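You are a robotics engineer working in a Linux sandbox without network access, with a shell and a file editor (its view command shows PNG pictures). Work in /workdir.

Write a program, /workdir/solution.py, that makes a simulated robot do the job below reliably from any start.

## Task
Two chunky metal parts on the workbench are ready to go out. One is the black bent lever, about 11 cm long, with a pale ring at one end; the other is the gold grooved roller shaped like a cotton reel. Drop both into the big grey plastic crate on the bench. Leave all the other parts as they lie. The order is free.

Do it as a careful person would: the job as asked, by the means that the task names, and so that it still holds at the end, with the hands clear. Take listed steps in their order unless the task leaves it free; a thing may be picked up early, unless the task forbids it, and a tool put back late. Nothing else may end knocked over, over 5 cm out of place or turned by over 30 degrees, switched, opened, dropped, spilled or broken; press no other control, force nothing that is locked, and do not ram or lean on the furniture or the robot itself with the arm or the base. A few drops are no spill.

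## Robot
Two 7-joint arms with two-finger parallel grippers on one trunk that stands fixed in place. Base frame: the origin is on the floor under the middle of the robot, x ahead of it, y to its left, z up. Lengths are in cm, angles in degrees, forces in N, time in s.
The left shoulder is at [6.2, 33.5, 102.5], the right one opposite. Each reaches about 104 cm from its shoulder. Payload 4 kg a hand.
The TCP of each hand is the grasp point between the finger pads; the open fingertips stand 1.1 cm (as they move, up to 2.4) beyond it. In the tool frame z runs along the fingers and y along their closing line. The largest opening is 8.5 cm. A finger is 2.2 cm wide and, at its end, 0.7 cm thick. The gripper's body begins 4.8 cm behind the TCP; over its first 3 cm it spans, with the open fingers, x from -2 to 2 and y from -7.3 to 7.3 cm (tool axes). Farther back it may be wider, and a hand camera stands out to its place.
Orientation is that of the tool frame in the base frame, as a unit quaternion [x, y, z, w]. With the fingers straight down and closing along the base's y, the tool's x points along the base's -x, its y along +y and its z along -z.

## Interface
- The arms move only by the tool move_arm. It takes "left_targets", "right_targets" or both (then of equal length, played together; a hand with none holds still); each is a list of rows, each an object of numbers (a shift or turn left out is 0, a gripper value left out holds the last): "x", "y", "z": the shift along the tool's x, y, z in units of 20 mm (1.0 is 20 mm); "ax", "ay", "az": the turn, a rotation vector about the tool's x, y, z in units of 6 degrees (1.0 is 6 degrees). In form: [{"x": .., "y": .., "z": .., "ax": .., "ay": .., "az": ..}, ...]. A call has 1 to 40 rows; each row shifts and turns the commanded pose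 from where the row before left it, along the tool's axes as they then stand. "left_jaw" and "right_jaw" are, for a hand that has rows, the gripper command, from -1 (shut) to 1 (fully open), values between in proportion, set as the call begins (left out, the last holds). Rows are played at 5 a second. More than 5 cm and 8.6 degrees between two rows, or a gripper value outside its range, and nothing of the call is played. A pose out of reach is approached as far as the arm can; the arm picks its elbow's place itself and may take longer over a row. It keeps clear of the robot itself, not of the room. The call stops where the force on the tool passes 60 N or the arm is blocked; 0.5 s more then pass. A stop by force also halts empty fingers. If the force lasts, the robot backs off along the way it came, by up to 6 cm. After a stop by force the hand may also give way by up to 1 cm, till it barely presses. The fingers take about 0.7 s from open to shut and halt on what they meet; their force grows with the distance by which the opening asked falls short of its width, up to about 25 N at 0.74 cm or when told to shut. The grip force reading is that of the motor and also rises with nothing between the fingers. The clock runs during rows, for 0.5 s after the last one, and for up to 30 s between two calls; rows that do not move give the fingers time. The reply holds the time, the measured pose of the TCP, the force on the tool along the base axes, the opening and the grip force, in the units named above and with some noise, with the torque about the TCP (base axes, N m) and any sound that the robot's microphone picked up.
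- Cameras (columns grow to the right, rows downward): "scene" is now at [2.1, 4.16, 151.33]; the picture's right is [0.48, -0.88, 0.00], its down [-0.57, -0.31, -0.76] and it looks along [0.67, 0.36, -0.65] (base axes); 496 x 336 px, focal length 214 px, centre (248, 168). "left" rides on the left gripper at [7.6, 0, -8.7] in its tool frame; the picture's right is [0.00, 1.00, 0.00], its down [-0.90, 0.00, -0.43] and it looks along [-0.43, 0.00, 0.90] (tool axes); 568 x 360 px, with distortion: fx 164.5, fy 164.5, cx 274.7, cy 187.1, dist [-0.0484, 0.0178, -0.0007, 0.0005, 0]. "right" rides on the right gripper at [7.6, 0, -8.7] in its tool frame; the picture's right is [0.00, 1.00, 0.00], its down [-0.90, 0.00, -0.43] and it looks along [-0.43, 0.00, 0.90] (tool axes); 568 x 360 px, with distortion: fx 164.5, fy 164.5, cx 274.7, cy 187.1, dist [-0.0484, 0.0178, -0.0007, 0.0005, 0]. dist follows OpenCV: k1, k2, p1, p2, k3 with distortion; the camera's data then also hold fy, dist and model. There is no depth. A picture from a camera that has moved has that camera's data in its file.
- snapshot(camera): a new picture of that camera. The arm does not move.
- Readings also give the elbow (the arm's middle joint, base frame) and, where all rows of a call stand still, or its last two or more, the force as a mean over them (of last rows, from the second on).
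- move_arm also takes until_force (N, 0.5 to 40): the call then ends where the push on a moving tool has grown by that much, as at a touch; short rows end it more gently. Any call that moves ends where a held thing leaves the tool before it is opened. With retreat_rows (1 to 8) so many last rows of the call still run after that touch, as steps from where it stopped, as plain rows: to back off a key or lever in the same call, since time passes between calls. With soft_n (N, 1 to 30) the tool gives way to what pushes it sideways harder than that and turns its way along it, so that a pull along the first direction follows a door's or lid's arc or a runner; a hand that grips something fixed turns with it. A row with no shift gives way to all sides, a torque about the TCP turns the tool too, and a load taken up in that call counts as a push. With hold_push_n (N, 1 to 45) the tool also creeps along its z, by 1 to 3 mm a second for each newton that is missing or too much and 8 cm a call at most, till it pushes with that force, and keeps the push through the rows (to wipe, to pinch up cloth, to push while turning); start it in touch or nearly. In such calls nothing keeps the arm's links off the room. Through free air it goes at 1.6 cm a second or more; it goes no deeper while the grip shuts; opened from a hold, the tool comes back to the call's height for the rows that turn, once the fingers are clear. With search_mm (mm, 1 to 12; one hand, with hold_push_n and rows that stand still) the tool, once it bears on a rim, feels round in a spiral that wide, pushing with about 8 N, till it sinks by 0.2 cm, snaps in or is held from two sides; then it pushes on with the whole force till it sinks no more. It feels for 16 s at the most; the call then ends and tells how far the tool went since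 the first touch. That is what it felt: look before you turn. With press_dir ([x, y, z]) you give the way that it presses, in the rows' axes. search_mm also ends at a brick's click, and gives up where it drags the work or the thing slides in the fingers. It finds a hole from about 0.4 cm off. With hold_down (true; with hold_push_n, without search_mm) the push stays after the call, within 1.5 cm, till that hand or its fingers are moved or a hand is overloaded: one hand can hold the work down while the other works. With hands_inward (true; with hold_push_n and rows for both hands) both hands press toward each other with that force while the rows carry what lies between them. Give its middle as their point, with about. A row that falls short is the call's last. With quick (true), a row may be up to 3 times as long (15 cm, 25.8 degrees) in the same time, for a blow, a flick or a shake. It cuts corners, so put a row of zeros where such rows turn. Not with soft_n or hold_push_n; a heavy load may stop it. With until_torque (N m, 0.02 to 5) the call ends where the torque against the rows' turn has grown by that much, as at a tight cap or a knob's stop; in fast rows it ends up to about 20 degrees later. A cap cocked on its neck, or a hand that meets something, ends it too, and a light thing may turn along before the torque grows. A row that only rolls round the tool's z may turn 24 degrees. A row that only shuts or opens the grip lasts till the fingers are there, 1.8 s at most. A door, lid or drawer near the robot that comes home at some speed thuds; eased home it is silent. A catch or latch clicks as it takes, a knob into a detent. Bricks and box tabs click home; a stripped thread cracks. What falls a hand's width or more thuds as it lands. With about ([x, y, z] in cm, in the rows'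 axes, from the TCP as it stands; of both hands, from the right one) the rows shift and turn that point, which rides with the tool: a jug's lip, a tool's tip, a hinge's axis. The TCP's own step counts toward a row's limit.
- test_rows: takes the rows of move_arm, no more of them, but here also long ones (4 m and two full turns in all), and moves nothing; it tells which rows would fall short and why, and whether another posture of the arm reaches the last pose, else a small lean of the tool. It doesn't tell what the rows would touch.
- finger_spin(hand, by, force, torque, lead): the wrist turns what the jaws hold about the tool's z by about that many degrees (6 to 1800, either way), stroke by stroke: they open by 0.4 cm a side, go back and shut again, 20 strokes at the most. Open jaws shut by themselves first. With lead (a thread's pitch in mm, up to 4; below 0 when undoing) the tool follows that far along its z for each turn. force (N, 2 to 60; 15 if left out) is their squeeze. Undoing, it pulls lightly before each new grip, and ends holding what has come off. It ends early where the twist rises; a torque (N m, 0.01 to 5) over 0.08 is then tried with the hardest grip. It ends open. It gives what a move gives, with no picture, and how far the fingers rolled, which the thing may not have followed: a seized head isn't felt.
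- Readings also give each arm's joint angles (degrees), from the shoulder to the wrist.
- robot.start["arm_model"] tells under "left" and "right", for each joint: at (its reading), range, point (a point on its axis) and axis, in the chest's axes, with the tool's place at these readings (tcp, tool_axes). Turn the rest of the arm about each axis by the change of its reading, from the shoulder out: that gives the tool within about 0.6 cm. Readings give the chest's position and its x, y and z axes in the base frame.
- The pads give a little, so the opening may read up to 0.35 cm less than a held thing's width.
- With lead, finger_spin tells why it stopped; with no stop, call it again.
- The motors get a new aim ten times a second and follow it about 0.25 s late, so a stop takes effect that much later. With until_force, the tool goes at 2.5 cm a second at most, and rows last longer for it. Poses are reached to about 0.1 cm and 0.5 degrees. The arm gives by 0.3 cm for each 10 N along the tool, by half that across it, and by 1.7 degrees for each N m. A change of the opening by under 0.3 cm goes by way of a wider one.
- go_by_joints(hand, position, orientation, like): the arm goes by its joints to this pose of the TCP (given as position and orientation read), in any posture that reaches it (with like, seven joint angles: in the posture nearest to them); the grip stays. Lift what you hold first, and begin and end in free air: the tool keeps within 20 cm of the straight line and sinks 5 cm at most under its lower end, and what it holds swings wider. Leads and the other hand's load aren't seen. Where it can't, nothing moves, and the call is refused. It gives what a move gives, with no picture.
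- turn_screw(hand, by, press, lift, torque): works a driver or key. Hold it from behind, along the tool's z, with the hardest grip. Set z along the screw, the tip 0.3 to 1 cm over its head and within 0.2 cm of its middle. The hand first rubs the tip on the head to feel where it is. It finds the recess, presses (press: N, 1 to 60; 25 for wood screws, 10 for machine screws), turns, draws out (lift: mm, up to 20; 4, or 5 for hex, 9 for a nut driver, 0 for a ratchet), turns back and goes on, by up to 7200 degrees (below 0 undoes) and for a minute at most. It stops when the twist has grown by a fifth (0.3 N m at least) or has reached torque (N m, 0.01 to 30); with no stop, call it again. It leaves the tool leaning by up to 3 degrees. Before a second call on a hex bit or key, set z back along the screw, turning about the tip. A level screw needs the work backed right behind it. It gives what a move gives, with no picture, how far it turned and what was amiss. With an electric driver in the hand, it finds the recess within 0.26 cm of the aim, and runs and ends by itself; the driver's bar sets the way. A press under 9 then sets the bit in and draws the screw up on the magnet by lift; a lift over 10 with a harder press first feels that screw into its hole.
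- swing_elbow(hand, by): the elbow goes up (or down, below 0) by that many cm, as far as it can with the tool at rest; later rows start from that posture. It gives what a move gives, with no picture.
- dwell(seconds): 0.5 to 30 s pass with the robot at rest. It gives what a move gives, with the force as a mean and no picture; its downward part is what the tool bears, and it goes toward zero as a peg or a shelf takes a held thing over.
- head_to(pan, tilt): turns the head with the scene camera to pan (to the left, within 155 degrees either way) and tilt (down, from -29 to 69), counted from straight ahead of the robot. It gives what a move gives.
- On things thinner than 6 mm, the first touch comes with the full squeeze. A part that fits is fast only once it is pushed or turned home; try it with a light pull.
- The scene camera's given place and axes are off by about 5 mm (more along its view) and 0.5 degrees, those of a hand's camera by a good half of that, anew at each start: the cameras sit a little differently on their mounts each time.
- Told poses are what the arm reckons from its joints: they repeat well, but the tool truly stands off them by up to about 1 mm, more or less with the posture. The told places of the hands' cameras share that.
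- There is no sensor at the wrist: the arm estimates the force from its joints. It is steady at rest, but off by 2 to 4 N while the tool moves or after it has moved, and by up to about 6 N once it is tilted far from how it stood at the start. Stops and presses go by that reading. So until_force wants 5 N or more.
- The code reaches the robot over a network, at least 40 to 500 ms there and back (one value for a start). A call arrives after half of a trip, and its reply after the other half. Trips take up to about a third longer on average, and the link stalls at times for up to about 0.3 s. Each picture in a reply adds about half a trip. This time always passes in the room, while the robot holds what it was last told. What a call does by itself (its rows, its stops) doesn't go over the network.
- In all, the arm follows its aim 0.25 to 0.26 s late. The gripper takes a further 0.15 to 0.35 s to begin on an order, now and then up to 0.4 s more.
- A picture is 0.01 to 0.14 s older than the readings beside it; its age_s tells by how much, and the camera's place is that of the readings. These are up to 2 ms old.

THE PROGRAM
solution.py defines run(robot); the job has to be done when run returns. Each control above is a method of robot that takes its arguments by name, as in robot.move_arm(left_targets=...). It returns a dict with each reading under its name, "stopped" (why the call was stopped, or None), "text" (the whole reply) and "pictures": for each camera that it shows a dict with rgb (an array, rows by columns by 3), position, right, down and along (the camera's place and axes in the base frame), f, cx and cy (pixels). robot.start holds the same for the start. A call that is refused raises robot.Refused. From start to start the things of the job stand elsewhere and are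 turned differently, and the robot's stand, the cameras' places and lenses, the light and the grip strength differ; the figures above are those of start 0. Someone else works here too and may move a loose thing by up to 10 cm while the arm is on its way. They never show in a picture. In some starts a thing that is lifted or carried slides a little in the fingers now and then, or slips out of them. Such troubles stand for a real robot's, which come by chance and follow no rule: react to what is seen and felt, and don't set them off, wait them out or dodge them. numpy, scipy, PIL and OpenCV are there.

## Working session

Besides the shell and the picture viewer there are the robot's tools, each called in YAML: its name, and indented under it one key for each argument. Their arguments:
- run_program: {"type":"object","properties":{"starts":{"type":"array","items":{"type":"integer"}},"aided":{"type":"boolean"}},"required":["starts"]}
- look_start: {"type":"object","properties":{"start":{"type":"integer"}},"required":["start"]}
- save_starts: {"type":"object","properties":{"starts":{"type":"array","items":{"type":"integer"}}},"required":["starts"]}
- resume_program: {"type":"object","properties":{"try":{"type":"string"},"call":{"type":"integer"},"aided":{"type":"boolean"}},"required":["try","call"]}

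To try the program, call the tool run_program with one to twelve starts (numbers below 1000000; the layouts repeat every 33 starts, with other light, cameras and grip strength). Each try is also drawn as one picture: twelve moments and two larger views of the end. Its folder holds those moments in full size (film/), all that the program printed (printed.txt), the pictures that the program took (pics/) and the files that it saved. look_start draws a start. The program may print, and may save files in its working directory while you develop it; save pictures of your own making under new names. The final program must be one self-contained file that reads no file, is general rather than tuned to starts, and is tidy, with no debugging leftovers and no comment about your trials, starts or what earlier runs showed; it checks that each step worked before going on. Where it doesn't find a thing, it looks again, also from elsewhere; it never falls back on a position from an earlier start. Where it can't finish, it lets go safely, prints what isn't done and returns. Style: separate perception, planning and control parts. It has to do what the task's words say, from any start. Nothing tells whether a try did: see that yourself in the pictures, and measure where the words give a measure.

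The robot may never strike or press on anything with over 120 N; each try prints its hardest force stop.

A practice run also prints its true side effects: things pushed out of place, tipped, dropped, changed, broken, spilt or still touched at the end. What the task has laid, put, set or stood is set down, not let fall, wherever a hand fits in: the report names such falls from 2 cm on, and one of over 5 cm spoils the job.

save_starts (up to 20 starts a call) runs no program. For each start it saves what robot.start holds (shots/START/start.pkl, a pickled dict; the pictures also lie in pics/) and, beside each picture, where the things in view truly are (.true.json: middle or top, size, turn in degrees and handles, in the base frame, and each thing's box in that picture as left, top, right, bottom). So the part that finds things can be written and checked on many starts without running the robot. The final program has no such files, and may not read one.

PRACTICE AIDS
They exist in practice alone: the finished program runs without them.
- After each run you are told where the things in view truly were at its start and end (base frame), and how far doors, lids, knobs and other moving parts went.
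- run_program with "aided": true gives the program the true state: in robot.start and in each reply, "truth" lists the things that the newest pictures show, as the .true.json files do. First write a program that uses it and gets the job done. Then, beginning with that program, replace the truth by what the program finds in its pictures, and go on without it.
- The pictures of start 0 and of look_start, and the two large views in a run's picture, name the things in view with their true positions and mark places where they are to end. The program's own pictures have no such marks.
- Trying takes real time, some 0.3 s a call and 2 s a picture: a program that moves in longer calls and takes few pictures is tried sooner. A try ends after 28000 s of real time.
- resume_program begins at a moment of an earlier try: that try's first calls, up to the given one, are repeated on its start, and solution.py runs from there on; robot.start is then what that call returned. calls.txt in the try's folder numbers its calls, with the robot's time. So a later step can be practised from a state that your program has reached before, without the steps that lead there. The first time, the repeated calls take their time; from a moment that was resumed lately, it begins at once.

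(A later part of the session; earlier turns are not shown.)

run_program:
  starts: [66,100,102,107,112,115,119,108]

```text
start 66: the program ran to its end; ended at 176 s after 92 calls; force stops 0; side effects: none; picture: runs/010_start66/film.png
truly, at the start (base frame, cm): bell crank lever middle [77.1, -2.1, 91.1], turned -90.0 degrees; spares box top [54.0, 29.0, 90.4], turned -90.0 degrees; grooved roller middle [63.7, -8.7, 91.0], turned 125.0 degrees; grey tote middle [54.0, 29.0, 99.0], turned -90.0 degrees
truly, at the end (base frame, cm): bell crank lever middle [53.5, 27.0, 91.5], turned -32.0 degrees; spares box top [54.0, 29.0, 90.4], turned -90.0 degrees; grooved roller middle [57.4, 39.6, 91.4], turned 154.0 degrees; vice tommy bar middle [34.0, 75.0, 94.0], slid to 0.0 (shut -6.6, open 4.6); vice screw middle [34.3, 76.0, 94.0], turned to 0.0 degrees (shut -2700.0, open 4140.0); vice jaw middle [41.9, 76.0, 95.3], slid to 0.0 (shut -3.0, open 4.6); steel mounting plate middle [50.0, 56.0, 90.4], turned -90.0 degrees
truly, parts that move: vice tommy bar slides from -66 (shut) to 46 (open) mm: 0 at the start, 0 to 0 on the way, 0 at the end; vice screw turns from -2700 (shut) to 4140 (open) degrees: 0 at the start, 0 to 0 on the way, 0 at the end; vice jaw slides from -30 (shut) to 46 (open) mm: 0 at the start, 0 to 0 on the way, 0 at the end; blue coil spring end slides from 0 (shut) to 34 (open) mm: -0 at the start, -0 to -0 on the way, -0 at the end; gold coil spring end slides from 0 (shut) to 39 (open) mm: -0 at the start, -0 to -0 on the way, -0 at the end; press ram slides from 0 (shut) to 68 (open) mm: -0 at the start, -0 to -0 on the way, -0 at the end; press lever turns from 0 (shut) to 150 (open) degrees: -0 at the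 start, -0 to -0 on the way, -0 at the end
The gold roller: it is no longer where it was. Looking again.
The black lever is in the crate.
The gold roller is in the crate.

start 100: the program ran to its end; ended at 133 s after 80 calls; force stops 0; side effects: none; picture: runs/010_start100/film.png
truly, at the start (base frame, cm): bell crank lever middle [77.1, -7.1, 91.1], turned -90.0 degrees; spares box top [54.0, 24.0, 90.4], turned -90.0 degrees; grooved roller middle [94.9, -22.4, 91.0], turned 105.0 degrees; grey tote middle [54.0, 24.0, 99.0], turned -90.0 degrees
truly, at the end (base frame, cm): bell crank lever middle [53.5, 19.2, 91.5], turned -43.0 degrees; spares box top [54.0, 24.0, 90.4], turned -90.0 degrees; grooved roller middle [56.7, 31.7, 91.4], turned 171.0 degrees; vice tommy bar middle [34.0, 70.0, 94.0], slid to 0.0 (shut -6.6, open 4.6); vice screw middle [34.3, 71.0, 94.0], turned to 0.0 degrees (shut -2700.0, open 4140.0); vice jaw middle [41.9, 71.0, 95.3], slid to 0.0 (shut -3.0, open 4.6); steel mounting plate middle [50.0, 51.0, 90.4], turned -90.0 degrees
truly, parts that move: vice tommy bar slides from -66 (shut) to 46 (open) mm: 0 at the start, 0 to 0 on the way, 0 at the end; vice screw turns from -2700 (shut) to 4140 (open) degrees: 0 at the start, 0 to 0 on the way, 0 at the end; vice jaw slides from -30 (shut) to 46 (open) mm: 0 at the start, 0 to 0 on the way, 0 at the end; blue coil spring end slides from 0 (shut) to 34 (open) mm: -0 at the start, -0 to -0 on the way, -0 at the end; gold coil spring end slides from 0 (shut) to 39 (open) mm: -0 at the start, -0 to -0 on the way, -0 at the end; press ram slides from 0 (shut) to 68 (open) mm: -0 at the start, -0 to -0 on the way, -0 at the end; press lever turns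 from 0 (shut) to 150 (open) degrees: -0 at the start, -0 to -0 on the way, -0 at the end; gauge lifting lever turns from 0 (shut) to 42 (open) degrees: -0 at the start, -0 to -0 on the way, -0 at the end
The black lever is in the crate.
The gold roller is in the crate.

start 102: the program ran to its end; ended at 241 s after 132 calls; force stops 1, the hardest at 60 N; side effects: none; picture: runs/010_start102/film.png
truly, at the start (base frame, cm): bell crank lever middle [72.1, -7.1, 91.1], turned -90.0 degrees; spares box top [49.0, 24.0, 90.4], turned -90.0 degrees; grooved roller middle [85.1, 6.2, 91.0], turned 27.0 degrees; grey tote middle [49.0, 24.0, 99.0], turned -90.0 degrees
truly, at the end (base frame, cm): bell crank lever middle [51.7, 21.9, 91.5], turned -35.0 degrees; spares box top [49.0, 24.0, 90.4], turned -90.0 degrees; grooved roller middle [48.9, 31.6, 91.4], turned 80.0 degrees; vice jaw middle [36.9, 71.0, 95.3], slid to 0.0 (shut -3.0, open 4.6); vice tommy bar middle [29.0, 70.0, 94.0], slid to 0.0 (shut -6.6, open 4.6); vice screw middle [29.3, 71.0, 94.0], turned to 0.0 degrees (shut -2700.0, open 4140.0); steel mounting plate middle [45.0, 51.0, 90.4], turned -90.0 degrees
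truly, parts that move: vice jaw slides from -30 (shut) to 46 (open) mm: 0 at the start, 0 to 0 on the way, 0 at the end; vice tommy bar slides from -66 (shut) to 46 (open) mm: 0 at the start, 0 to 0 on the way, 0 at the end; vice screw turns from -2700 (shut) to 4140 (open) degrees: 0 at the start, 0 to 0 on the way, 0 at the end; blue coil spring end slides from 0 (shut) to 34 (open) mm: -0 at the start, -0 to -0 on the way, -0 at the end; gold coil spring end slides from 0 (shut) to 39 (open) mm: -0 at the start, -0 to -0 on the way, -0 at the end; press ram slides from 0 (shut) to 68 (open) mm: -0 at the start, -0 to -0 on the way, -0 at the end; press lever turns from 0 (shut) to 150 (open) degrees: -0 at the start, -0 to -0 on the way, -0 at the end
The gold roller: no grasp leaves the hand enough room. Looking again.
The gold roller: stopped in row 16 (left hand): the force on the tool passed its limit at 60 N (the readings are from after the stop); the commanded pose is now the measured one. Looking again.
The gold roller: the fingers did not close on it. Looking again.
The black lever is in the crate.
The gold roller is in the crate.

start 107: the program ran to its end; ended at 218 s after 110 calls; force stops 0; side effects: none; picture: runs/010_start107/film.png
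truly, at the start (base frame, cm): bell crank lever middle [53.0, -63.1, 91.1], turned -135.0 degrees; spares box top [58.7, -24.7, 90.4], turned -135.0 degrees; grooved roller middle [53.2, -88.9, 91.0], turned -5.0 degrees
truly, at the end (base frame, cm): bell crank lever middle [55.1, -27.7, 91.5], turned -87.0 degrees; spares box top [58.7, -24.7, 90.4], turned -135.0 degrees; grooved roller middle [65.1, -21.9, 91.4], turned 55.0 degrees; ribbed rubber bush middle [40.3, -68.5, 90.8], turned -135.0 degrees; ribbed rubber bush middle [41.8, -66.8, 90.8], turned -88.0 degrees; ribbed rubber bush middle [43.7, -65.0, 90.8], turned -115.0 degrees; 22 mm lock nut middle [46.0, -63.0, 90.5], turned -57.0 degrees; blue coil spring end middle [25.8, -85.9, 95.1], slid to -0.0 (shut 0.0, open 3.4); big ball stud middle [46.1, -74.3, 90.7], turned -132.0 degrees; lipped nylon washer middle [47.3, -72.8, 90.1], turned -135.0 degrees; scuffed nylon washer middle [49.5, -70.8, 90.1], turned -135.0 degrees; blue coil spring middle [25.8, -85.9, 91.7], turned -135.0 degrees; square slide pad middle [52.0, -68.6, 90.4], turned -131.0 degrees; gold coil spring end middle [59.8, -69.1, 95.9], slid to -0.0 (shut 0.0, open 3.9)
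truly, parts that move: blue coil spring end slides from 0 (shut) to 34 (open) mm: -0 at the start, -0 to -0 on the way, -0 at the end; gold coil spring end slides from 0 (shut) to 39 (open) mm: -0 at the start, -0 to -0 on the way, -0 at the end; press ram slides from 0 (shut) to 68 (open) mm: -0 at the start, -0 to -0 on the way, -0 at the end; press lever turns from 0 (shut) to 150 (open) degrees: -0 at the start, -0 to -0 on the way, -0 at the end; gauge lifting lever turns from 0 (shut) to 42 (open) degrees: -0 at the start, -0 to -0 on the way, -0 at the end; gauge power button slides from 0 (shut) to 3 (open) mm: -0 at the start, -0 to -0 on the way, -0 at the end; gauge plunger slides from 0 (shut) to 36 (open) mm: -0 at the start, -0 to -0 on the way, -0 at the end; bench lamp switch turns from 0 (shut) to 50 (open) degrees: -0 at the start, -0 to -0 on the way, -0 at the end
The black lever: it slid in the fingers. Looking again.
The black lever: stopped in row 1 (right hand): the held thing left the tool; the commanded pose is now the measured one. Looking again.
The black lever is in the crate.
The gold roller is in the crate.

start 112: the program ran to its end; ended at 169 s after 84 calls; force stops 0; side effects: none; picture: runs/010_start112/film.png
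truly, at the start (base frame, cm): bell crank lever middle [77.1, 2.9, 91.1], turned -90.0 degrees; spares box top [54.0, 34.0, 90.4], turned -90.0 degrees; grooved roller middle [91.0, -3.9, 91.0], turned -22.0 degrees; grey tote middle [54.0, 34.0, 99.0], turned -90.0 degrees; blue coil spring end middle [74.0, -32.5, 95.1], slid to -0.0 (shut 0.0, open 3.4); blue coil spring middle [74.0, -32.5, 91.7], turned -90.0 degrees
truly, at the end (base frame, cm): bell crank lever middle [58.4, 27.1, 91.5], turned -92.0 degrees; grooved roller middle [56.5, 38.3, 91.4], turned -15.0 degrees; vice tommy bar middle [34.0, 80.0, 94.0], slid to 0.0 (shut -6.6, open 4.6); vice screw middle [34.3, 81.0, 94.0], turned to 0.0 degrees (shut -2700.0, open 4140.0); vice jaw middle [41.9, 81.0, 95.3], slid to 0.0 (shut -3.0, open 4.6); steel mounting plate middle [50.0, 61.0, 90.4], turned -90.0 degrees
truly, parts that move: blue coil spring end slides from 0 (shut) to 34 (open) mm: -0 at the start, -0 to -0 on the way, -0 at the end; vice tommy bar slides from -66 (shut) to 46 (open) mm: 0 at the start, 0 to 0 on the way, 0 at the end; vice screw turns from -2700 (shut) to 4140 (open) degrees: 0 at the start, 0 to 0 on the way, 0 at the end; vice jaw slides from -30 (shut) to 46 (open) mm: 0 at the start, 0 to 0 on the way, 0 at the end; tester power button slides from 0 (shut) to 3 (open) mm: -0 at the start, -0 to -0 on the way, -0 at the end; gold coil spring end slides from 0 (shut) to 39 (open) mm: -0 at the start, -0 to -0 on the way, -0 at the end; press ram slides from 0 (shut) to 68 (open) mm: -0 at the start, -0 to -0 on the way, -0 at the end; press lever turns from 0 (shut) to 150 (open) degrees: -0 at the start, -0 to -0 on the way, -0 at the end
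The black lever is in the crate.
The gold roller is in the crate.

start 115: the program ran to its end; ended at 239 s after 134 calls; force stops 0; side effects: none; picture: runs/010_start115/film.png
truly, at the start (base frame, cm): bell crank lever middle [77.1, 2.9, 91.1], turned -90.0 degrees; spares box top [54.0, 34.0, 90.4], turned -90.0 degrees; grey tote middle [54.0, 34.0, 99.0], turned -90.0 degrees; blue coil spring end middle [74.0, -32.5, 95.1], slid to -0.0 (shut 0.0, open 3.4); blue coil spring middle [74.0, -32.5, 91.7], turned -90.0 degrees
truly, at the end (base frame, cm): bell crank lever middle [56.7, 29.3, 91.5], turned -51.0 degrees; spares box top [54.0, 34.0, 90.4], turned -90.0 degrees; grooved roller middle [56.8, 39.0, 91.4], turned 34.0 degrees; vice tommy bar middle [34.0, 80.0, 94.0], slid to 0.0 (shut -6.6, open 4.6); vice screw middle [34.3, 81.0, 94.0], turned to 0.0 degrees (shut -2700.0, open 4140.0); vice jaw middle [41.9, 81.0, 95.3], slid to 0.0 (shut -3.0, open 4.6); steel mounting plate middle [50.0, 61.0, 90.4], turned -90.0 degrees
truly, parts that move: blue coil spring end slides from 0 (shut) to 34 (open) mm: -0 at the start, -0 to -0 on the way, -0 at the end; vice tommy bar slides from -66 (shut) to 46 (open) mm: 0 at the start, 0 to 0 on the way, 0 at the end; vice screw turns from -2700 (shut) to 4140 (open) degrees: 0 at the start, 0 to 0 on the way, 0 at the end; vice jaw slides from -30 (shut) to 46 (open) mm: 0 at the start, 0 to 0 on the way, 0 at the end; tester power button slides from 0 (shut) to 3 (open) mm: -0 at the start, -0 to -0 on the way, -0 at the end; gold coil spring end slides from 0 (shut) to 39 (open) mm: -0 at the start, -0 to -0 on the way, -0 at the end; press ram slides from 0 (shut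) to 68 (open) mm: -0 at the start, -0 to -0 on the way, -0 at the end; press lever turns from 0 (shut) to 150 (open) degrees: -0 at the start, -0 to -0 on the way, -0 at the end
The gold roller: it slid in the fingers. Looking again.
The gold roller: stopped in row 1 (left hand): the held thing left the tool; the commanded pose is now the measured one. Looking again.
The gold roller: stopped in row 4 (left hand): the held thing left the tool; the commanded pose is now the measured one. Looking again.
The gold roller: stopped in row 1 (left hand): the held thing left the tool; the commanded pose is now the measured one. Looking again.
The black lever is in the crate.
The gold roller is in the crate.

start 119: the program ran to its end; ended at 251 s after 130 calls; force stops 0; side effects: none; picture: runs/010_start119/film.png
truly, at the start (base frame, cm): bell crank lever middle [77.1, -2.1, 91.1], turned -90.0 degrees; spares box top [54.0, 29.0, 90.4], turned -90.0 degrees; grooved roller middle [95.1, 8.9, 91.0], turned 50.0 degrees; grey tote middle [54.0, 29.0, 99.0], turned -90.0 degrees; blue coil spring end middle [74.0, -37.5, 95.1], slid to -0.0 (shut 0.0, open 3.4); blue coil spring middle [74.0, -37.5, 91.7], turned -90.0 degrees
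truly, at the end (base frame, cm): spares box top [54.0, 29.0, 90.4], turned -90.0 degrees; grooved roller middle [56.8, 35.7, 91.4], turned 101.0 degrees; vice tommy bar middle [34.0, 75.0, 94.0], slid to 0.0 (shut -6.6, open 4.6); vice screw middle [34.3, 76.0, 94.0], turned to 0.0 degrees (shut -2700.0, open 4140.0); vice jaw middle [41.9, 76.0, 95.3], slid to 0.0 (shut -3.0, open 4.6); steel mounting plate middle [50.0, 56.0, 90.4], turned -90.0 degrees
truly, parts that move: blue coil spring end slides from 0 (shut) to 34 (open) mm: -0 at the start, -0 to -0 on the way, -0 at the end; vice tommy bar slides from -66 (shut) to 46 (open) mm: 0 at the start, 0 to 0 on the way, 0 at the end; vice screw turns from -2700 (shut) to 4140 (open) degrees: 0 at the start, 0 to 0 on the way, 0 at the end; vice jaw slides from -30 (shut) to 46 (open) mm: 0 at the start, 0 to 0 on the way, 0 at the end; gold coil spring end slides from 0 (shut) to 39 (open) mm: -0 at the start, -0 to -0 on the way, -0 at the end; press ram slides from 0 (shut) to 68 (open) mm: -0 at the start, -0 to -0 on the way, -0 at the end; press lever turns from 0 (shut) to 150 (open) degrees: -0 at the start, -0 to -0 on the way, -0 at the end
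The black lever: stopped in row 8 (right hand): the held thing left the tool; the commanded pose is now the measured one. Looking again.
The black lever: stopped in row 10 (right hand): the held thing left the tool; the commanded pose is now the measured one. Looking again.
The black lever is in the crate.
The gold roller is in the crate.

start 108: the program ran to its end; ended at 156 s after 80 calls; force stops 0; side effects: none; picture: runs/010_start108/film.png
truly, at the start (base frame, cm): bell crank lever middle [72.1, -2.1, 91.1], turned -90.0 degrees; spares box top [46.5, 26.2, 90.4], turned 88.0 degrees; grooved roller middle [64.9, -25.5, 91.0], turned 9.0 degrees; grey tote middle [46.5, 26.2, 99.0], turned 88.0 degrees
truly, at the end (base frame, cm): bell crank lever middle [49.0, 24.2, 91.5], turned -34.0 degrees; spares box top [46.5, 26.2, 90.4], turned 88.0 degrees; grooved roller middle [46.5, 33.4, 91.4], turned 58.0 degrees; vice jaw middle [36.9, 76.0, 95.3], slid to 0.0 (shut -3.0, open 4.6); vice tommy bar middle [29.0, 75.0, 94.0], slid to 0.0 (shut -6.6, open 4.6); vice screw middle [29.3, 76.0, 94.0], turned to 0.0 degrees (shut -2700.0, open 4140.0); steel mounting plate middle [45.0, 56.0, 90.4], turned -90.0 degrees
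truly, parts that move: vice jaw slides from -30 (shut) to 46 (open) mm: 0 at the start, 0 to 0 on the way, 0 at the end; vice tommy bar slides from -66 (shut) to 46 (open) mm: 0 at the start, 0 to 0 on the way, 0 at the end; vice screw turns from -2700 (shut) to 4140 (open) degrees: 0 at the start, 0 to 0 on the way, 0 at the end; blue coil spring end slides from 0 (shut) to 34 (open) mm: -0 at the start, -0 to -0 on the way, -0 at the end; gold coil spring end slides from 0 (shut) to 39 (open) mm: -0 at the start, -0 to -0 on the way, -0 at the end; press ram slides from 0 (shut) to 68 (open) mm: -0 at the start, -0 to -0 on the way, -0 at the end; press lever turns from 0 (shut) to 150 (open) degrees: -0 at the start, -0 to -0 on the way, -0 at the end; silver coil spring end slides from 0 (shut) to 36 (open) mm: -0 at the start, -0 to -0 on the way, -0 at the end
The black lever is in the crate.
The gold roller is in the crate.
```

```bash
cd /workdir; wc -l src/*.py dev/wrap.py; cat src/a_geometry.py src/b_things.py src/g_plan.py
```

```text
  111 src/a_geometry.py
  112 src/b_things.py
  129 src/c_views.py
   68 src/d_stereo.py
  115 src/e_match.py
   60 src/f_find.py
  251 src/g_plan.py
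  393 src/h_control.py
   54 dev/wrap.py
 1293 total
"""Put the black bent lever and the gold grooved roller into the grey crate.

The head camera finds the crate and the patch of bench with small parts on it. A hand camera then
takes a few pictures from above, which give both the parts (by their outlines) and whatever stands
around them (by stereo). Each part is taken with the grasp that leaves the most room, set down on the
crate's floor, and seen to lie there. Lengths are in cm and angles in degrees, in the base frame.
"""
import contextlib
import copy
import itertools
from dataclasses import dataclass, field, replace
from functools import cached_property

import cv2
import numpy as np
from scipy import fft, ndimage
from scipy.spatial import cKDTree
from scipy.spatial.transform import Rotation

# ======================================================================================================
# Geometry of the robot and of the things
# ======================================================================================================

UP = np.array([0.0, 0.0, 1.0])
SHOULDER = {"left": np.array([6.2, 33.5, 102.5]), "right": np.array([6.2, -33.5, 102.5])}
UPPER_ARM, FOREARM, WRIST_TO_TCP = 42.1, 31.4, 31.0
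ARM_RADIUS, MAX_WRIST_BEND = 4.7, 110.0
PARK_POSTURE = [-50.0, -5.0, 0.0, 70.0, 0.0, 90.0, 0.0]
CAMERA_IN_TOOL = np.array([7.6, 0.0, -8.7])
CAMERA_AXES_IN_TOOL = np.array([[0.0, 1.0, 0.0], [-0.902, 0.0, -0.432], [-0.432, 0.0, 0.902]])
CAMERA_BOX = np.array([[0.0, 0.0, -13.0], [10.0, 3.0, -7.0]])
FULL_OPENING = 8.5
PAD_WIDTH, PAD_LENGTH, PAD_THICKNESS = 2.2, 3.7, 0.75

USUAL_BENCH_HEIGHT = 90.0
CRATE_HEIGHT, CRATE_FLOOR, CRATE_RIM_WIDTH = 18.0, 0.4, 1.4
CRATE_HALF_RIM = np.array([20.0, 15.0])
CRATE_HALF_FLOOR = np.array([18.3, 13.3])


def unit(heading):
    """The level unit vector(s) with the given heading(s)."""
    angle = np.radians(heading)
    return np.stack([np.cos(angle), np.sin(angle), np.zeros_like(angle)], axis=-1)


def wrap(angle):
    return (angle + 180.0) % 360.0 - 180.0


def bearing(origin, point):
    return float(np.degrees(np.arctan2(point[1] - origin[1], point[0] - origin[0])))


def level_distance(a, b):
    return np.linalg.norm((np.asarray(a) - b)[..., :2], axis=-1)


def shoulder_distance(points):
    """The level distance from the nearer shoulder."""
    return np.min([level_distance(points, shoulder) for shoulder in SHOULDER.values()], axis=0)


def lattice(*axes):
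    """All combinations of the given values, one per row."""
    return np.stack(np.meshgrid(*axes, indexing="ij"), axis=-1).reshape(-1, len(axes))


def tip_reach(opening):
    """How far the fingertips stand beyond the TCP."""
    return float(np.interp(opening, [2.7, 4.25, 6.45, 8.5], [2.37, 2.21, 1.77, 1.07]))


def finger_boxes(opening):
    """Boxes (low corner, high corner) in the tool frame round the +y finger and half of the palm."""
    inner, tip, edge = opening / 2, tip_reach(opening), PAD_WIDTH / 2
    knuckle = max(inner + 3.1, 6.4)
    return np.array([
        [[-edge, inner, tip - PAD_LENGTH], [edge, inner + PAD_THICKNESS, tip]],
        [[-0.8, inner, tip - PAD_LENGTH], [0.8, inner + 1.4, tip - 1.4]],
        [[-1.4, inner, tip - 5.2], [1.4, inner + 3.2, tip - PAD_LENGTH]],
        [[-2.0, inner / 2, tip - 7.4], [2.0, (inner + 3.2 + knuckle) / 2, tip - 5.0]],
        [[-2.0, 0.0, -9.0], [2.0, knuckle, -4.8]],
    ])


@dataclass(frozen=True, eq=False)
class Pose:
    """A hand pose with a level closing line. The fingers lean from straight down toward `heading`,
    and the hand camera rides on that side."""
    position: np.ndarray
    heading: float
    lean: float

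    @cached_property
    def axes(self):
        cos, sin = np.cos(np.radians(self.lean)), np.sin(np.radians(self.lean))
        ahead = unit(self.heading)
        return np.column_stack([ahead * cos + UP * sin, unit(self.heading - 90.0), ahead * sin - UP * cos])

    @property
    def wrist(self):
        return self.position - WRIST_TO_TCP * self.axes[:, 2]

    def shifted(self, by):
        return replace(self, position=self.position + by)

    def drawn_back(self, by):
        return self.shifted(-by * self.axes[:, 2])


def circle(x, y, radius, z, count=24):
    return unit(np.linspace(0.0, 360.0, count, endpoint=False)) * radius + [x, y, z]


def drum(x, y, radius, low, high):
    """Corner points of a cylinder along z."""
    return np.vstack([circle(x, y, radius, low), circle(x, y, radius, high)])


def face_ring(x, y, radius, z):
    """Evenly spread points on a round edge that a face shows."""
    return circle(x, y, radius, z, int(30 * radius))


def lever_limb(x, y, radius):
    """The flat, tapering plate from the lever's hub to one of its ends."""
    return np.vstack([drum(*disc, -0.17, 0.17) for disc in np.linspace((0, 0, 1.16), (x, y, radius), 6)])


def rounded_rectangle(half, corner, z):
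    """Points about 1 cm apart round a level rectangle with rounded corners."""
    rays = unit(np.arange(7.5, 370.0, 15.0))
    corners = rays * corner + np.sign(rays) * [half[0] - corner, half[1] - corner, 0.0] + UP * z
    way = np.concatenate([[0.0], np.cumsum(level_distance(corners[1:], corners[:-1]))])
    return np.column_stack([np.interp(np.arange(0.0, way[-1]), way, axis) for axis in corners.T])


@dataclass(frozen=True)
class Rest:
    """One way in which a thing can lie."""
    roll: float
    pitch: float
    round_from_above: bool = False


@dataclass(frozen=True, eq=False)
class Thing:
    """The shape and look of something that has to be found."""
    name: str
    tone: str                   # the map of a View in which it stands out
    bodies: tuple               # convex pieces of that tone
    face_edges: tuple           # closed edges on its upper and lower faces
    rests: tuple
    fair_score: float           # under which a match is not taken for it
    other_bodies: tuple = ()    # convex pieces of another tone
    lengthwise: float = 0.0     # the heading, in its own frame, along which the pads lie best
    level: float = 1.1          # the height over its support at which pictures are compared
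    cell: float = 0.2           # the grain of the search for it

    @cached_property
    def corners(self):
        return np.vstack(self.bodies + self.other_bodies)

    @cached_property
    def radius(self):
        return float(np.linalg.norm(self.corners, axis=1).max())


RING, EYE = (4.5, 1.0), (-3.9, 1.75)
LEVER = Thing(
    name="black lever", tone="dark", fair_score=0.42, lengthwise=-7.0,
    bodies=(lever_limb(*RING, 0.9), lever_limb(*EYE, 0.32), drum(*EYE, 0.75, -0.17, 0.17), drum(0, 0, 0.8, -0.6, 1.85)),
    other_bodies=(drum(*RING, 1.1, -0.4, 0.4),),
    face_edges=(face_ring(*RING, 0.9, 0.5), face_ring(*RING, 0.4, 0.5), face_ring(*RING, 0.4, -0.5),
                face_ring(0, 0, 0.55, 1.85), face_ring(0, 0, 0.55, -0.6)),
    rests=(Rest(-15, 0), Rest(74, 10), Rest(100, 11), Rest(-134, 0), Rest(-168, 12)))

ROLLER = Thing(
    name="gold roller", tone="gold", fair_score=0.55,
    bodies=tuple(np.vstack([drum(0, 0, 1.35, 0.8 * end, 1.05 * end), drum(0, 0, 0.8, 0, 0.45 * end)]) for end in (1, -1)),
    face_edges=tuple(face_ring(0, 0, radius, z) for radius in (1.35, 0.48) for z in (1.05, -1.05)),
    rests=(Rest(0, 0, round_from_above=True), Rest(90, 0)))

PARTS = (LEVER, ROLLER)

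CRATE = Thing(
    name="grey crate", tone="shade", fair_score=0.35, level=CRATE_HEIGHT, cell=0.6,
    bodies=(np.vstack([rounded_rectangle(CRATE_HALF_RIM, 2.5, CRATE_HEIGHT - drop) for drop in (0.0, 0.8)]),),
    face_edges=(rounded_rectangle(CRATE_HALF_RIM, 2.5, CRATE_HEIGHT),
                rounded_rectangle(CRATE_HALF_RIM - CRATE_RIM_WIDTH, 1.5, CRATE_HEIGHT)),
    rests=(Rest(0, 0),))


@dataclass(frozen=True, eq=False)
class Placement:
    """A thing lying in one of its rests; `foot` is the point of the support under its origin."""
    thing: Thing
    rest: Rest
    foot: np.ndarray
    yaw: float
    score: float = 0.0

    @cached_property
    def axes(self):
        return Rotation.from_euler("xyz", [self.rest.roll, self.rest.pitch, self.yaw], degrees=True).as_matrix()

    @cached_property
    def origin(self):
        return self.foot - UP * (self.thing.corners @ self.axes[2]).min(initial=0.0)

    @cached_property
    def corners(self):
        return self.place(self.thing.corners)

    def place(self, points):
        return self.origin + points @ self.axes.T

    def beyond(self, half, points):
        """How far points lie outside a level rectangle about the origin; below 0 inside it."""
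        return (np.abs((points - self.origin) @ self.axes[:, :2]) - half).max(axis=-1)


# ======================================================================================================
# Planning
# ======================================================================================================

SURVEY_ALTITUDE, SURVEY_STANDOFF, SURVEY_BASELINE = 32.0, 12.0, 6.0
PINCH_HEIGHT, PINCH_PLAY = 1.2, 1.4
SMALL_PART_HEIGHT = 3.3


def high_elbow(side, wrist):
    """The highest place of the elbow with the wrist there, or None if the wrist is out of easy reach."""
    line = wrist - SHOULDER[side]
    span = np.linalg.norm(line)
    if not 30.0 < span < UPPER_ARM + FOREARM - 1.2 or np.hypot(*line[:2]) < 16.0 or line[0] < -5.0:
        return None
    line = line / span
    along = (UPPER_ARM ** 2 - FOREARM ** 2 + span ** 2) / (2 * span)
    across = UP - line * line[2]
    return SHOULDER[side] + along * line + np.sqrt(UPPER_ARM ** 2 - along ** 2) * across / np.linalg.norm(across)


def reachable(side, pose):
    elbow = high_elbow(side, pose.wrist)
    return elbow is not None and (pose.wrist - elbow) @ pose.axes[:, 2] / FOREARM > np.cos(np.radians(MAX_WRIST_BEND))


def park_pose(side):
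    """High up beside the robot, out of the head camera's view and of the other arm's way."""
    heading = 50.0 if side == "left" else -50.0
    return Pose(SHOULDER[side] + unit(heading) * 38.0 + UP * 26.0, heading, 25.0)


def blend(side, start, end, share):
    """The pose so far along the straight way between two; the camera never swings round by the shoulder."""
    first, last = (bearing(SHOULDER[side], pose.position) for pose in (start, end))
    turn = last - first + wrap(end.heading - last) - wrap(start.heading - first)
    return Pose(start.position + share * (end.position - start.position), start.heading + share * turn,
                start.lean + share * (end.lean - start.lean))


def hover(side, pose, crate, over_rim=8.0):
    """The pose drawn back till it is so high over the crate's rim, and leant as far as the reach asks."""
    rise = max(crate.foot[2] + CRATE_HEIGHT + over_rim - pose.position[2], 0.0)
    pose = pose.drawn_back(rise / np.cos(np.radians(pose.lean)))
    leans = (replace(pose, lean=lean) for lean in np.arange(pose.lean, 76.0, 2.0))
    return next((leant for leant in leans if reachable(side, leant)), pose)


def pinch_pose(foot, heading, lean):
    """The pose in which the shut pads just touch the support and are centred on a small thing over `foot`."""
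    tilt = np.radians(max(lean, 0.1))
    behind = PINCH_HEIGHT * np.tan(tilt)
    ahead = min(PINCH_HEIGHT / np.tan(tilt), PAD_WIDTH / np.cos(tilt) - behind)
    lowest_corner = Pose(foot - unit(heading) * (ahead - behind) / 2, heading, lean)
    return lowest_corner.shifted(lowest_corner.axes @ [PAD_WIDTH / 2, 0.0, -tip_reach(0.0)])


def way_out(pose):
    """The two poses by which the hand leaves a pinch pose, and in reverse comes to it."""
    lifted = pose.shifted(UP * 1.5)
    return [lifted, lifted.drawn_back(5.0)]


def hand_gap(pose, opening, points, load=0.0):
    """The least distance of the points from the hand, from the space between its fingers, and from a
    flat load of the given radius; below 0 inside."""
    load_box = [[-load, 0.0, -load / 2], [load, opening / 2, load / 2]]
    boxes = np.concatenate([finger_boxes(opening), [CAMERA_BOX, load_box]])
    boxes[:, 0, 1] = -boxes[:, 1, 1]
    local = ((points - pose.position) @ pose.axes)[:, None]
    outside = np.maximum(boxes[:, 0] - local, local - boxes[:, 1])
    return (np.linalg.norm(outside.clip(0), axis=2) + outside.max(axis=2).clip(None, 0)).min(initial=np.inf)


def cheapest(options, further_cost):
    """Of (cost, option) pairs, the option that costs least once `further_cost` is added; None if all fail."""
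    best, least = None, np.inf
    for cost, option in sorted(options, key=lambda pair: pair[0]):
        if cost >= least:
            break
        cost += further_cost(option)
        if cost < least:
            best, least = option, cost
    return best


class Room:
    """What the arms keep clear of: the crate, and a column under each of the points seen over the bench."""

    def __init__(self, crate, points):
        self.crate, self.bench = crate, crate.foot[2]
        tops = points[(points[:, 2] > self.bench + 0.55) & (crate.beyond(CRATE_HALF_RIM, points) > 1.5)]
        tops = tops[np.argsort(-tops[:, 2])]
        tops = tops[np.unique(np.rint(tops[:, :2] / 0.4), axis=0, return_index=True)[1]]
        is_small = tops[:, 2] < self.bench + SMALL_PART_HEIGHT
        walls = [crate.place(rounded_rectangle(CRATE_HALF_FLOOR + share * (CRATE_HALF_RIM - CRATE_HALF_FLOOR), 2.0,
                                               share * CRATE_HEIGHT)) for share in np.linspace(0, 1, 13)]
        walls.append(crate.place(CRATE.face_edges[1]))
        self.small = cKDTree(self.columns(tops[is_small]))
        self.tall = cKDTree(np.vstack([self.columns(tops[~is_small]), *walls]))

    def columns(self, tops):
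        points = (tops[:, None] - UP * np.arange(0.0, 25.0)[:, None]).reshape(-1, 3)
        return points[points[:, 2] > self.bench]

    def crowding(self, side, poses, opening, load=0.0):
        """A cost for how close hand and arm come to things in these poses; infinite for a tall thing hit."""
        tall_gap = small_gap = np.inf
        for pose in poses:
            if not reachable(side, pose):
                return np.inf
            elbow, palm = high_elbow(side, pose.wrist), pose.drawn_back(5.0).position
            links = np.vstack([np.linspace(SHOULDER[side], elbow, 15), np.linspace(elbow, pose.wrist, 12),
                               np.linspace(pose.wrist, pose.drawn_back(11.0).position, 8)])
            tall, small = (tree.data[tree.query_ball_point(palm, 15.0)] for tree in (self.tall, self.small))
            link_gap = self.tall.query(links, distance_upper_bound=12.0)[0].min() - ARM_RADIUS
            tall_gap = min(tall_gap, link_gap - 1.0, hand_gap(pose, opening, tall, load))
            small_gap = min(small_gap, hand_gap(pose, opening, small, load))
            if tall_gap < 0.2:
                return np.inf
        return 20.0 * max(1 - tall_gap / 4.5, 0) ** 3 + 1.5 * max(1 - small_gap / 0.8, 0) ** 2


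class Search:
    """A map of how likely a part is to lie at each place, which fruitless looks wear down."""

    def __init__(self, leads):
        self.chart = Chart(leads[0], 100, 2.0)
        self.in_reach = np.interp(shoulder_distance(self.chart.points), [30, 45, 100, 108], [0, 1, 1, 0])
        self.chance = np.zeros_like(self.in_reach)
        self.follow_up(leads, 11.0)

    def follow_up(self, leads, spread):
        for rank, lead in enumerate(leads):
            self.chance += 0.3 ** rank * self.in_reach * np.exp(-level_distance(self.chart.points, lead) / spread)

    def best_spot(self):
        smooth = ndimage.gaussian_filter(self.chance, 2.0)
        return self.chart.points[np.unravel_index(smooth.argmax(), smooth.shape)]

    def rule_out(self, spot, views):
        self.chance[level_distance(self.chart.points, spot) < 8.0] *= 0.3
        for view in views:
            # Straight under the camera the lamps glare on the metal; far off it is too small to be known.
            clarity = np.interp(level_distance(self.chart.points, view.origin), [4, 10, 28, 40], [0.1, 0.6, 0.6, 0])
            self.chance *= 1 - clarity * self.chart.seen(view)


def plan_survey(room, spot, busy_side, spent_eyes):
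    """An arm and three poses from which its camera sees `spot` obliquely, away from the spent viewpoints."""
    options = []
    for side, turn, rise, standoff in itertools.product(SHOULDER, range(-75, 76, 25), (0.0, 6.0), (1.0, 1.5, 2.0)):
        heading = bearing(SHOULDER[side], spot) + turn
        eye = spot - unit(heading) * SURVEY_STANDOFF * standoff + UP * (SURVEY_ALTITUDE + rise)
        staleness = sum(4.0 * max(1 - level_distance(eye, spent) / 12.0, 0) for spent in spent_eyes)
        cost = abs(turn) / 75 + rise / 6 + 2 * standoff + 1.5 * (busy_side not in (None, side)) + staleness
        for aside in (90.0, -90.0):
            eyes = [eye - unit(heading) * SURVEY_BASELINE, eye, eye + unit(heading + aside) * SURVEY_BASELINE]
            blocked = np.mean([hidden_by_crate(room.crate, each, circle(*spot[:2], 4.0, spot[2], 6)) for each in eyes])
            for lean in range(28, 58, 4):
                to_tcp = -Pose(eye, heading, lean).axes @ CAMERA_IN_TOOL
                poses = [Pose(each + to_tcp, heading, lean) for each in eyes]
                options.append((cost + lean / 15 + 10 * blocked, (side, poses)))

    def crowding(option):
        side, poses = option
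        return room.crowding(side, poses + [hover(side, poses[0], room.crate)], FULL_OPENING)

    return cheapest(options, crowding)


@dataclass(frozen=True, eq=False)
class Grasp:
    side: str
    pose: Pose
    width: float
    placement: Placement

    @property
    def opening(self):
        return self.width + PINCH_PLAY


def pinches(placement):
    """Ways to take a part between the pads: a cost, the point under their middle, the heading, the width."""
    part = placement.thing
    lengthwise = bearing((0, 0), placement.axes @ unit(part.lengthwise))
    for turn, slide in itertools.product(range(0, 360, 10), (0.0, 1.0, -1.0) if part.radius > 3 else (0.0,)):
        heading = lengthwise + turn
        skew = 0.0 if placement.rest.round_from_above else wrap(2 * turn) / 2
        along, across = unit([heading, heading + 90.0]) @ (placement.corners - placement.foot).T
        across = across[np.abs(along - slide) < PAD_WIDTH / 2 + 0.2]
        foot = placement.foot + unit(heading) * slide + unit(heading + 90.0) * (across.min() + across.max()) / 2
        if np.ptp(across) < 6.0:
            yield (skew * part.radius / 70) ** 2 + slide ** 2, foot, heading, np.ptp(across)


def plan_grasp(room, placement, busy_side, failed):
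    """The grasp that best combines a square grip, an easy posture and room round the hand."""
    options = []
    for (cost, foot, heading, width), side in itertools.product(pinches(placement), SHOULDER):
        turn = abs(wrap(heading - bearing(SHOULDER[side], foot)))
        if turn > 110:
            continue
        repeats = sum(level_distance(foot, earlier.placement.foot) < 2 and abs(wrap(heading - earlier.pose.heading)) < 15
                      for earlier in failed)
        cost += (turn / 80) ** 2 + 0.8 * (side != busy_side) + 3.0 * repeats
        options += [(cost + ((lean - 10) / 22) ** 2, Grasp(side, pinch_pose(foot, heading, lean), width, placement))
                    for lean in range(0, 73, 3)]

    def crowding(grasp):
        lifted, look = way_out(grasp.pose)
        poses = [grasp.pose, lifted, look, hover(grasp.side, look, room.crate)]
        return room.crowding(grasp.side, poses, grasp.opening)

    return cheapest(options, crowding)


def plan_release(room, grasp, stowed):
    """The pose in which the held part stands on the crate's floor, clear of the walls and of `stowed`."""
    part, options = grasp.placement.thing, []
    for foot in room.crate.place(lattice(np.arange(-10.0, 11.0, 2.5), (-3.0, 0.0, 3.0), [CRATE_FLOOR])):
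        if any(level_distance(other.corners, foot).min() < max(part.radius + 2.0, 6.0) for other in stowed):
            continue
        for turn, lean in itertools.product(range(-60, 61, 20), range(0, 55, 5)):
            heading = bearing(SHOULDER[grasp.side], foot) + turn
            cost = (abs(lean - grasp.pose.lean) * part.radius / 60 + abs(turn) / 90
                    + level_distance(foot, grasp.pose.position) / 40)
            options.append((cost, pinch_pose(foot, heading, lean)))

    def crowding(pose):
        over = pose.shifted(UP * part.radius)
        poses = [pose, over, over.drawn_back(8.0), hover(grasp.side, over, room.crate)]
        return room.crowding(grasp.side, poses, grasp.opening + 1.0)

    return cheapest(options, crowding)


def plan_carry(room, grasp, start, release):
    """The short way for a held part from `start` to over `release`, never higher than the rim demands."""
    side, load = grasp.side, grasp.placement.thing.radius
    first, last = (hover(side, pose, room.crate, 3.5 + 0.75 * load) for pose in (start, release.shifted(UP * load)))
    bearable = room.crowding(side, [start], grasp.width, load) + 0.3
    for share in np.arange(0.8, 0.0, -0.1):
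        gate = blend(side, first, last, share)
        climb_out = [blend(side, start, gate, step) for step in np.linspace(0.1, 1.0, 12)]
        if room.crowding(side, climb_out, grasp.width, load) < min(bearable, 4.0):
            return [gate, last]
    return [first, last]
```

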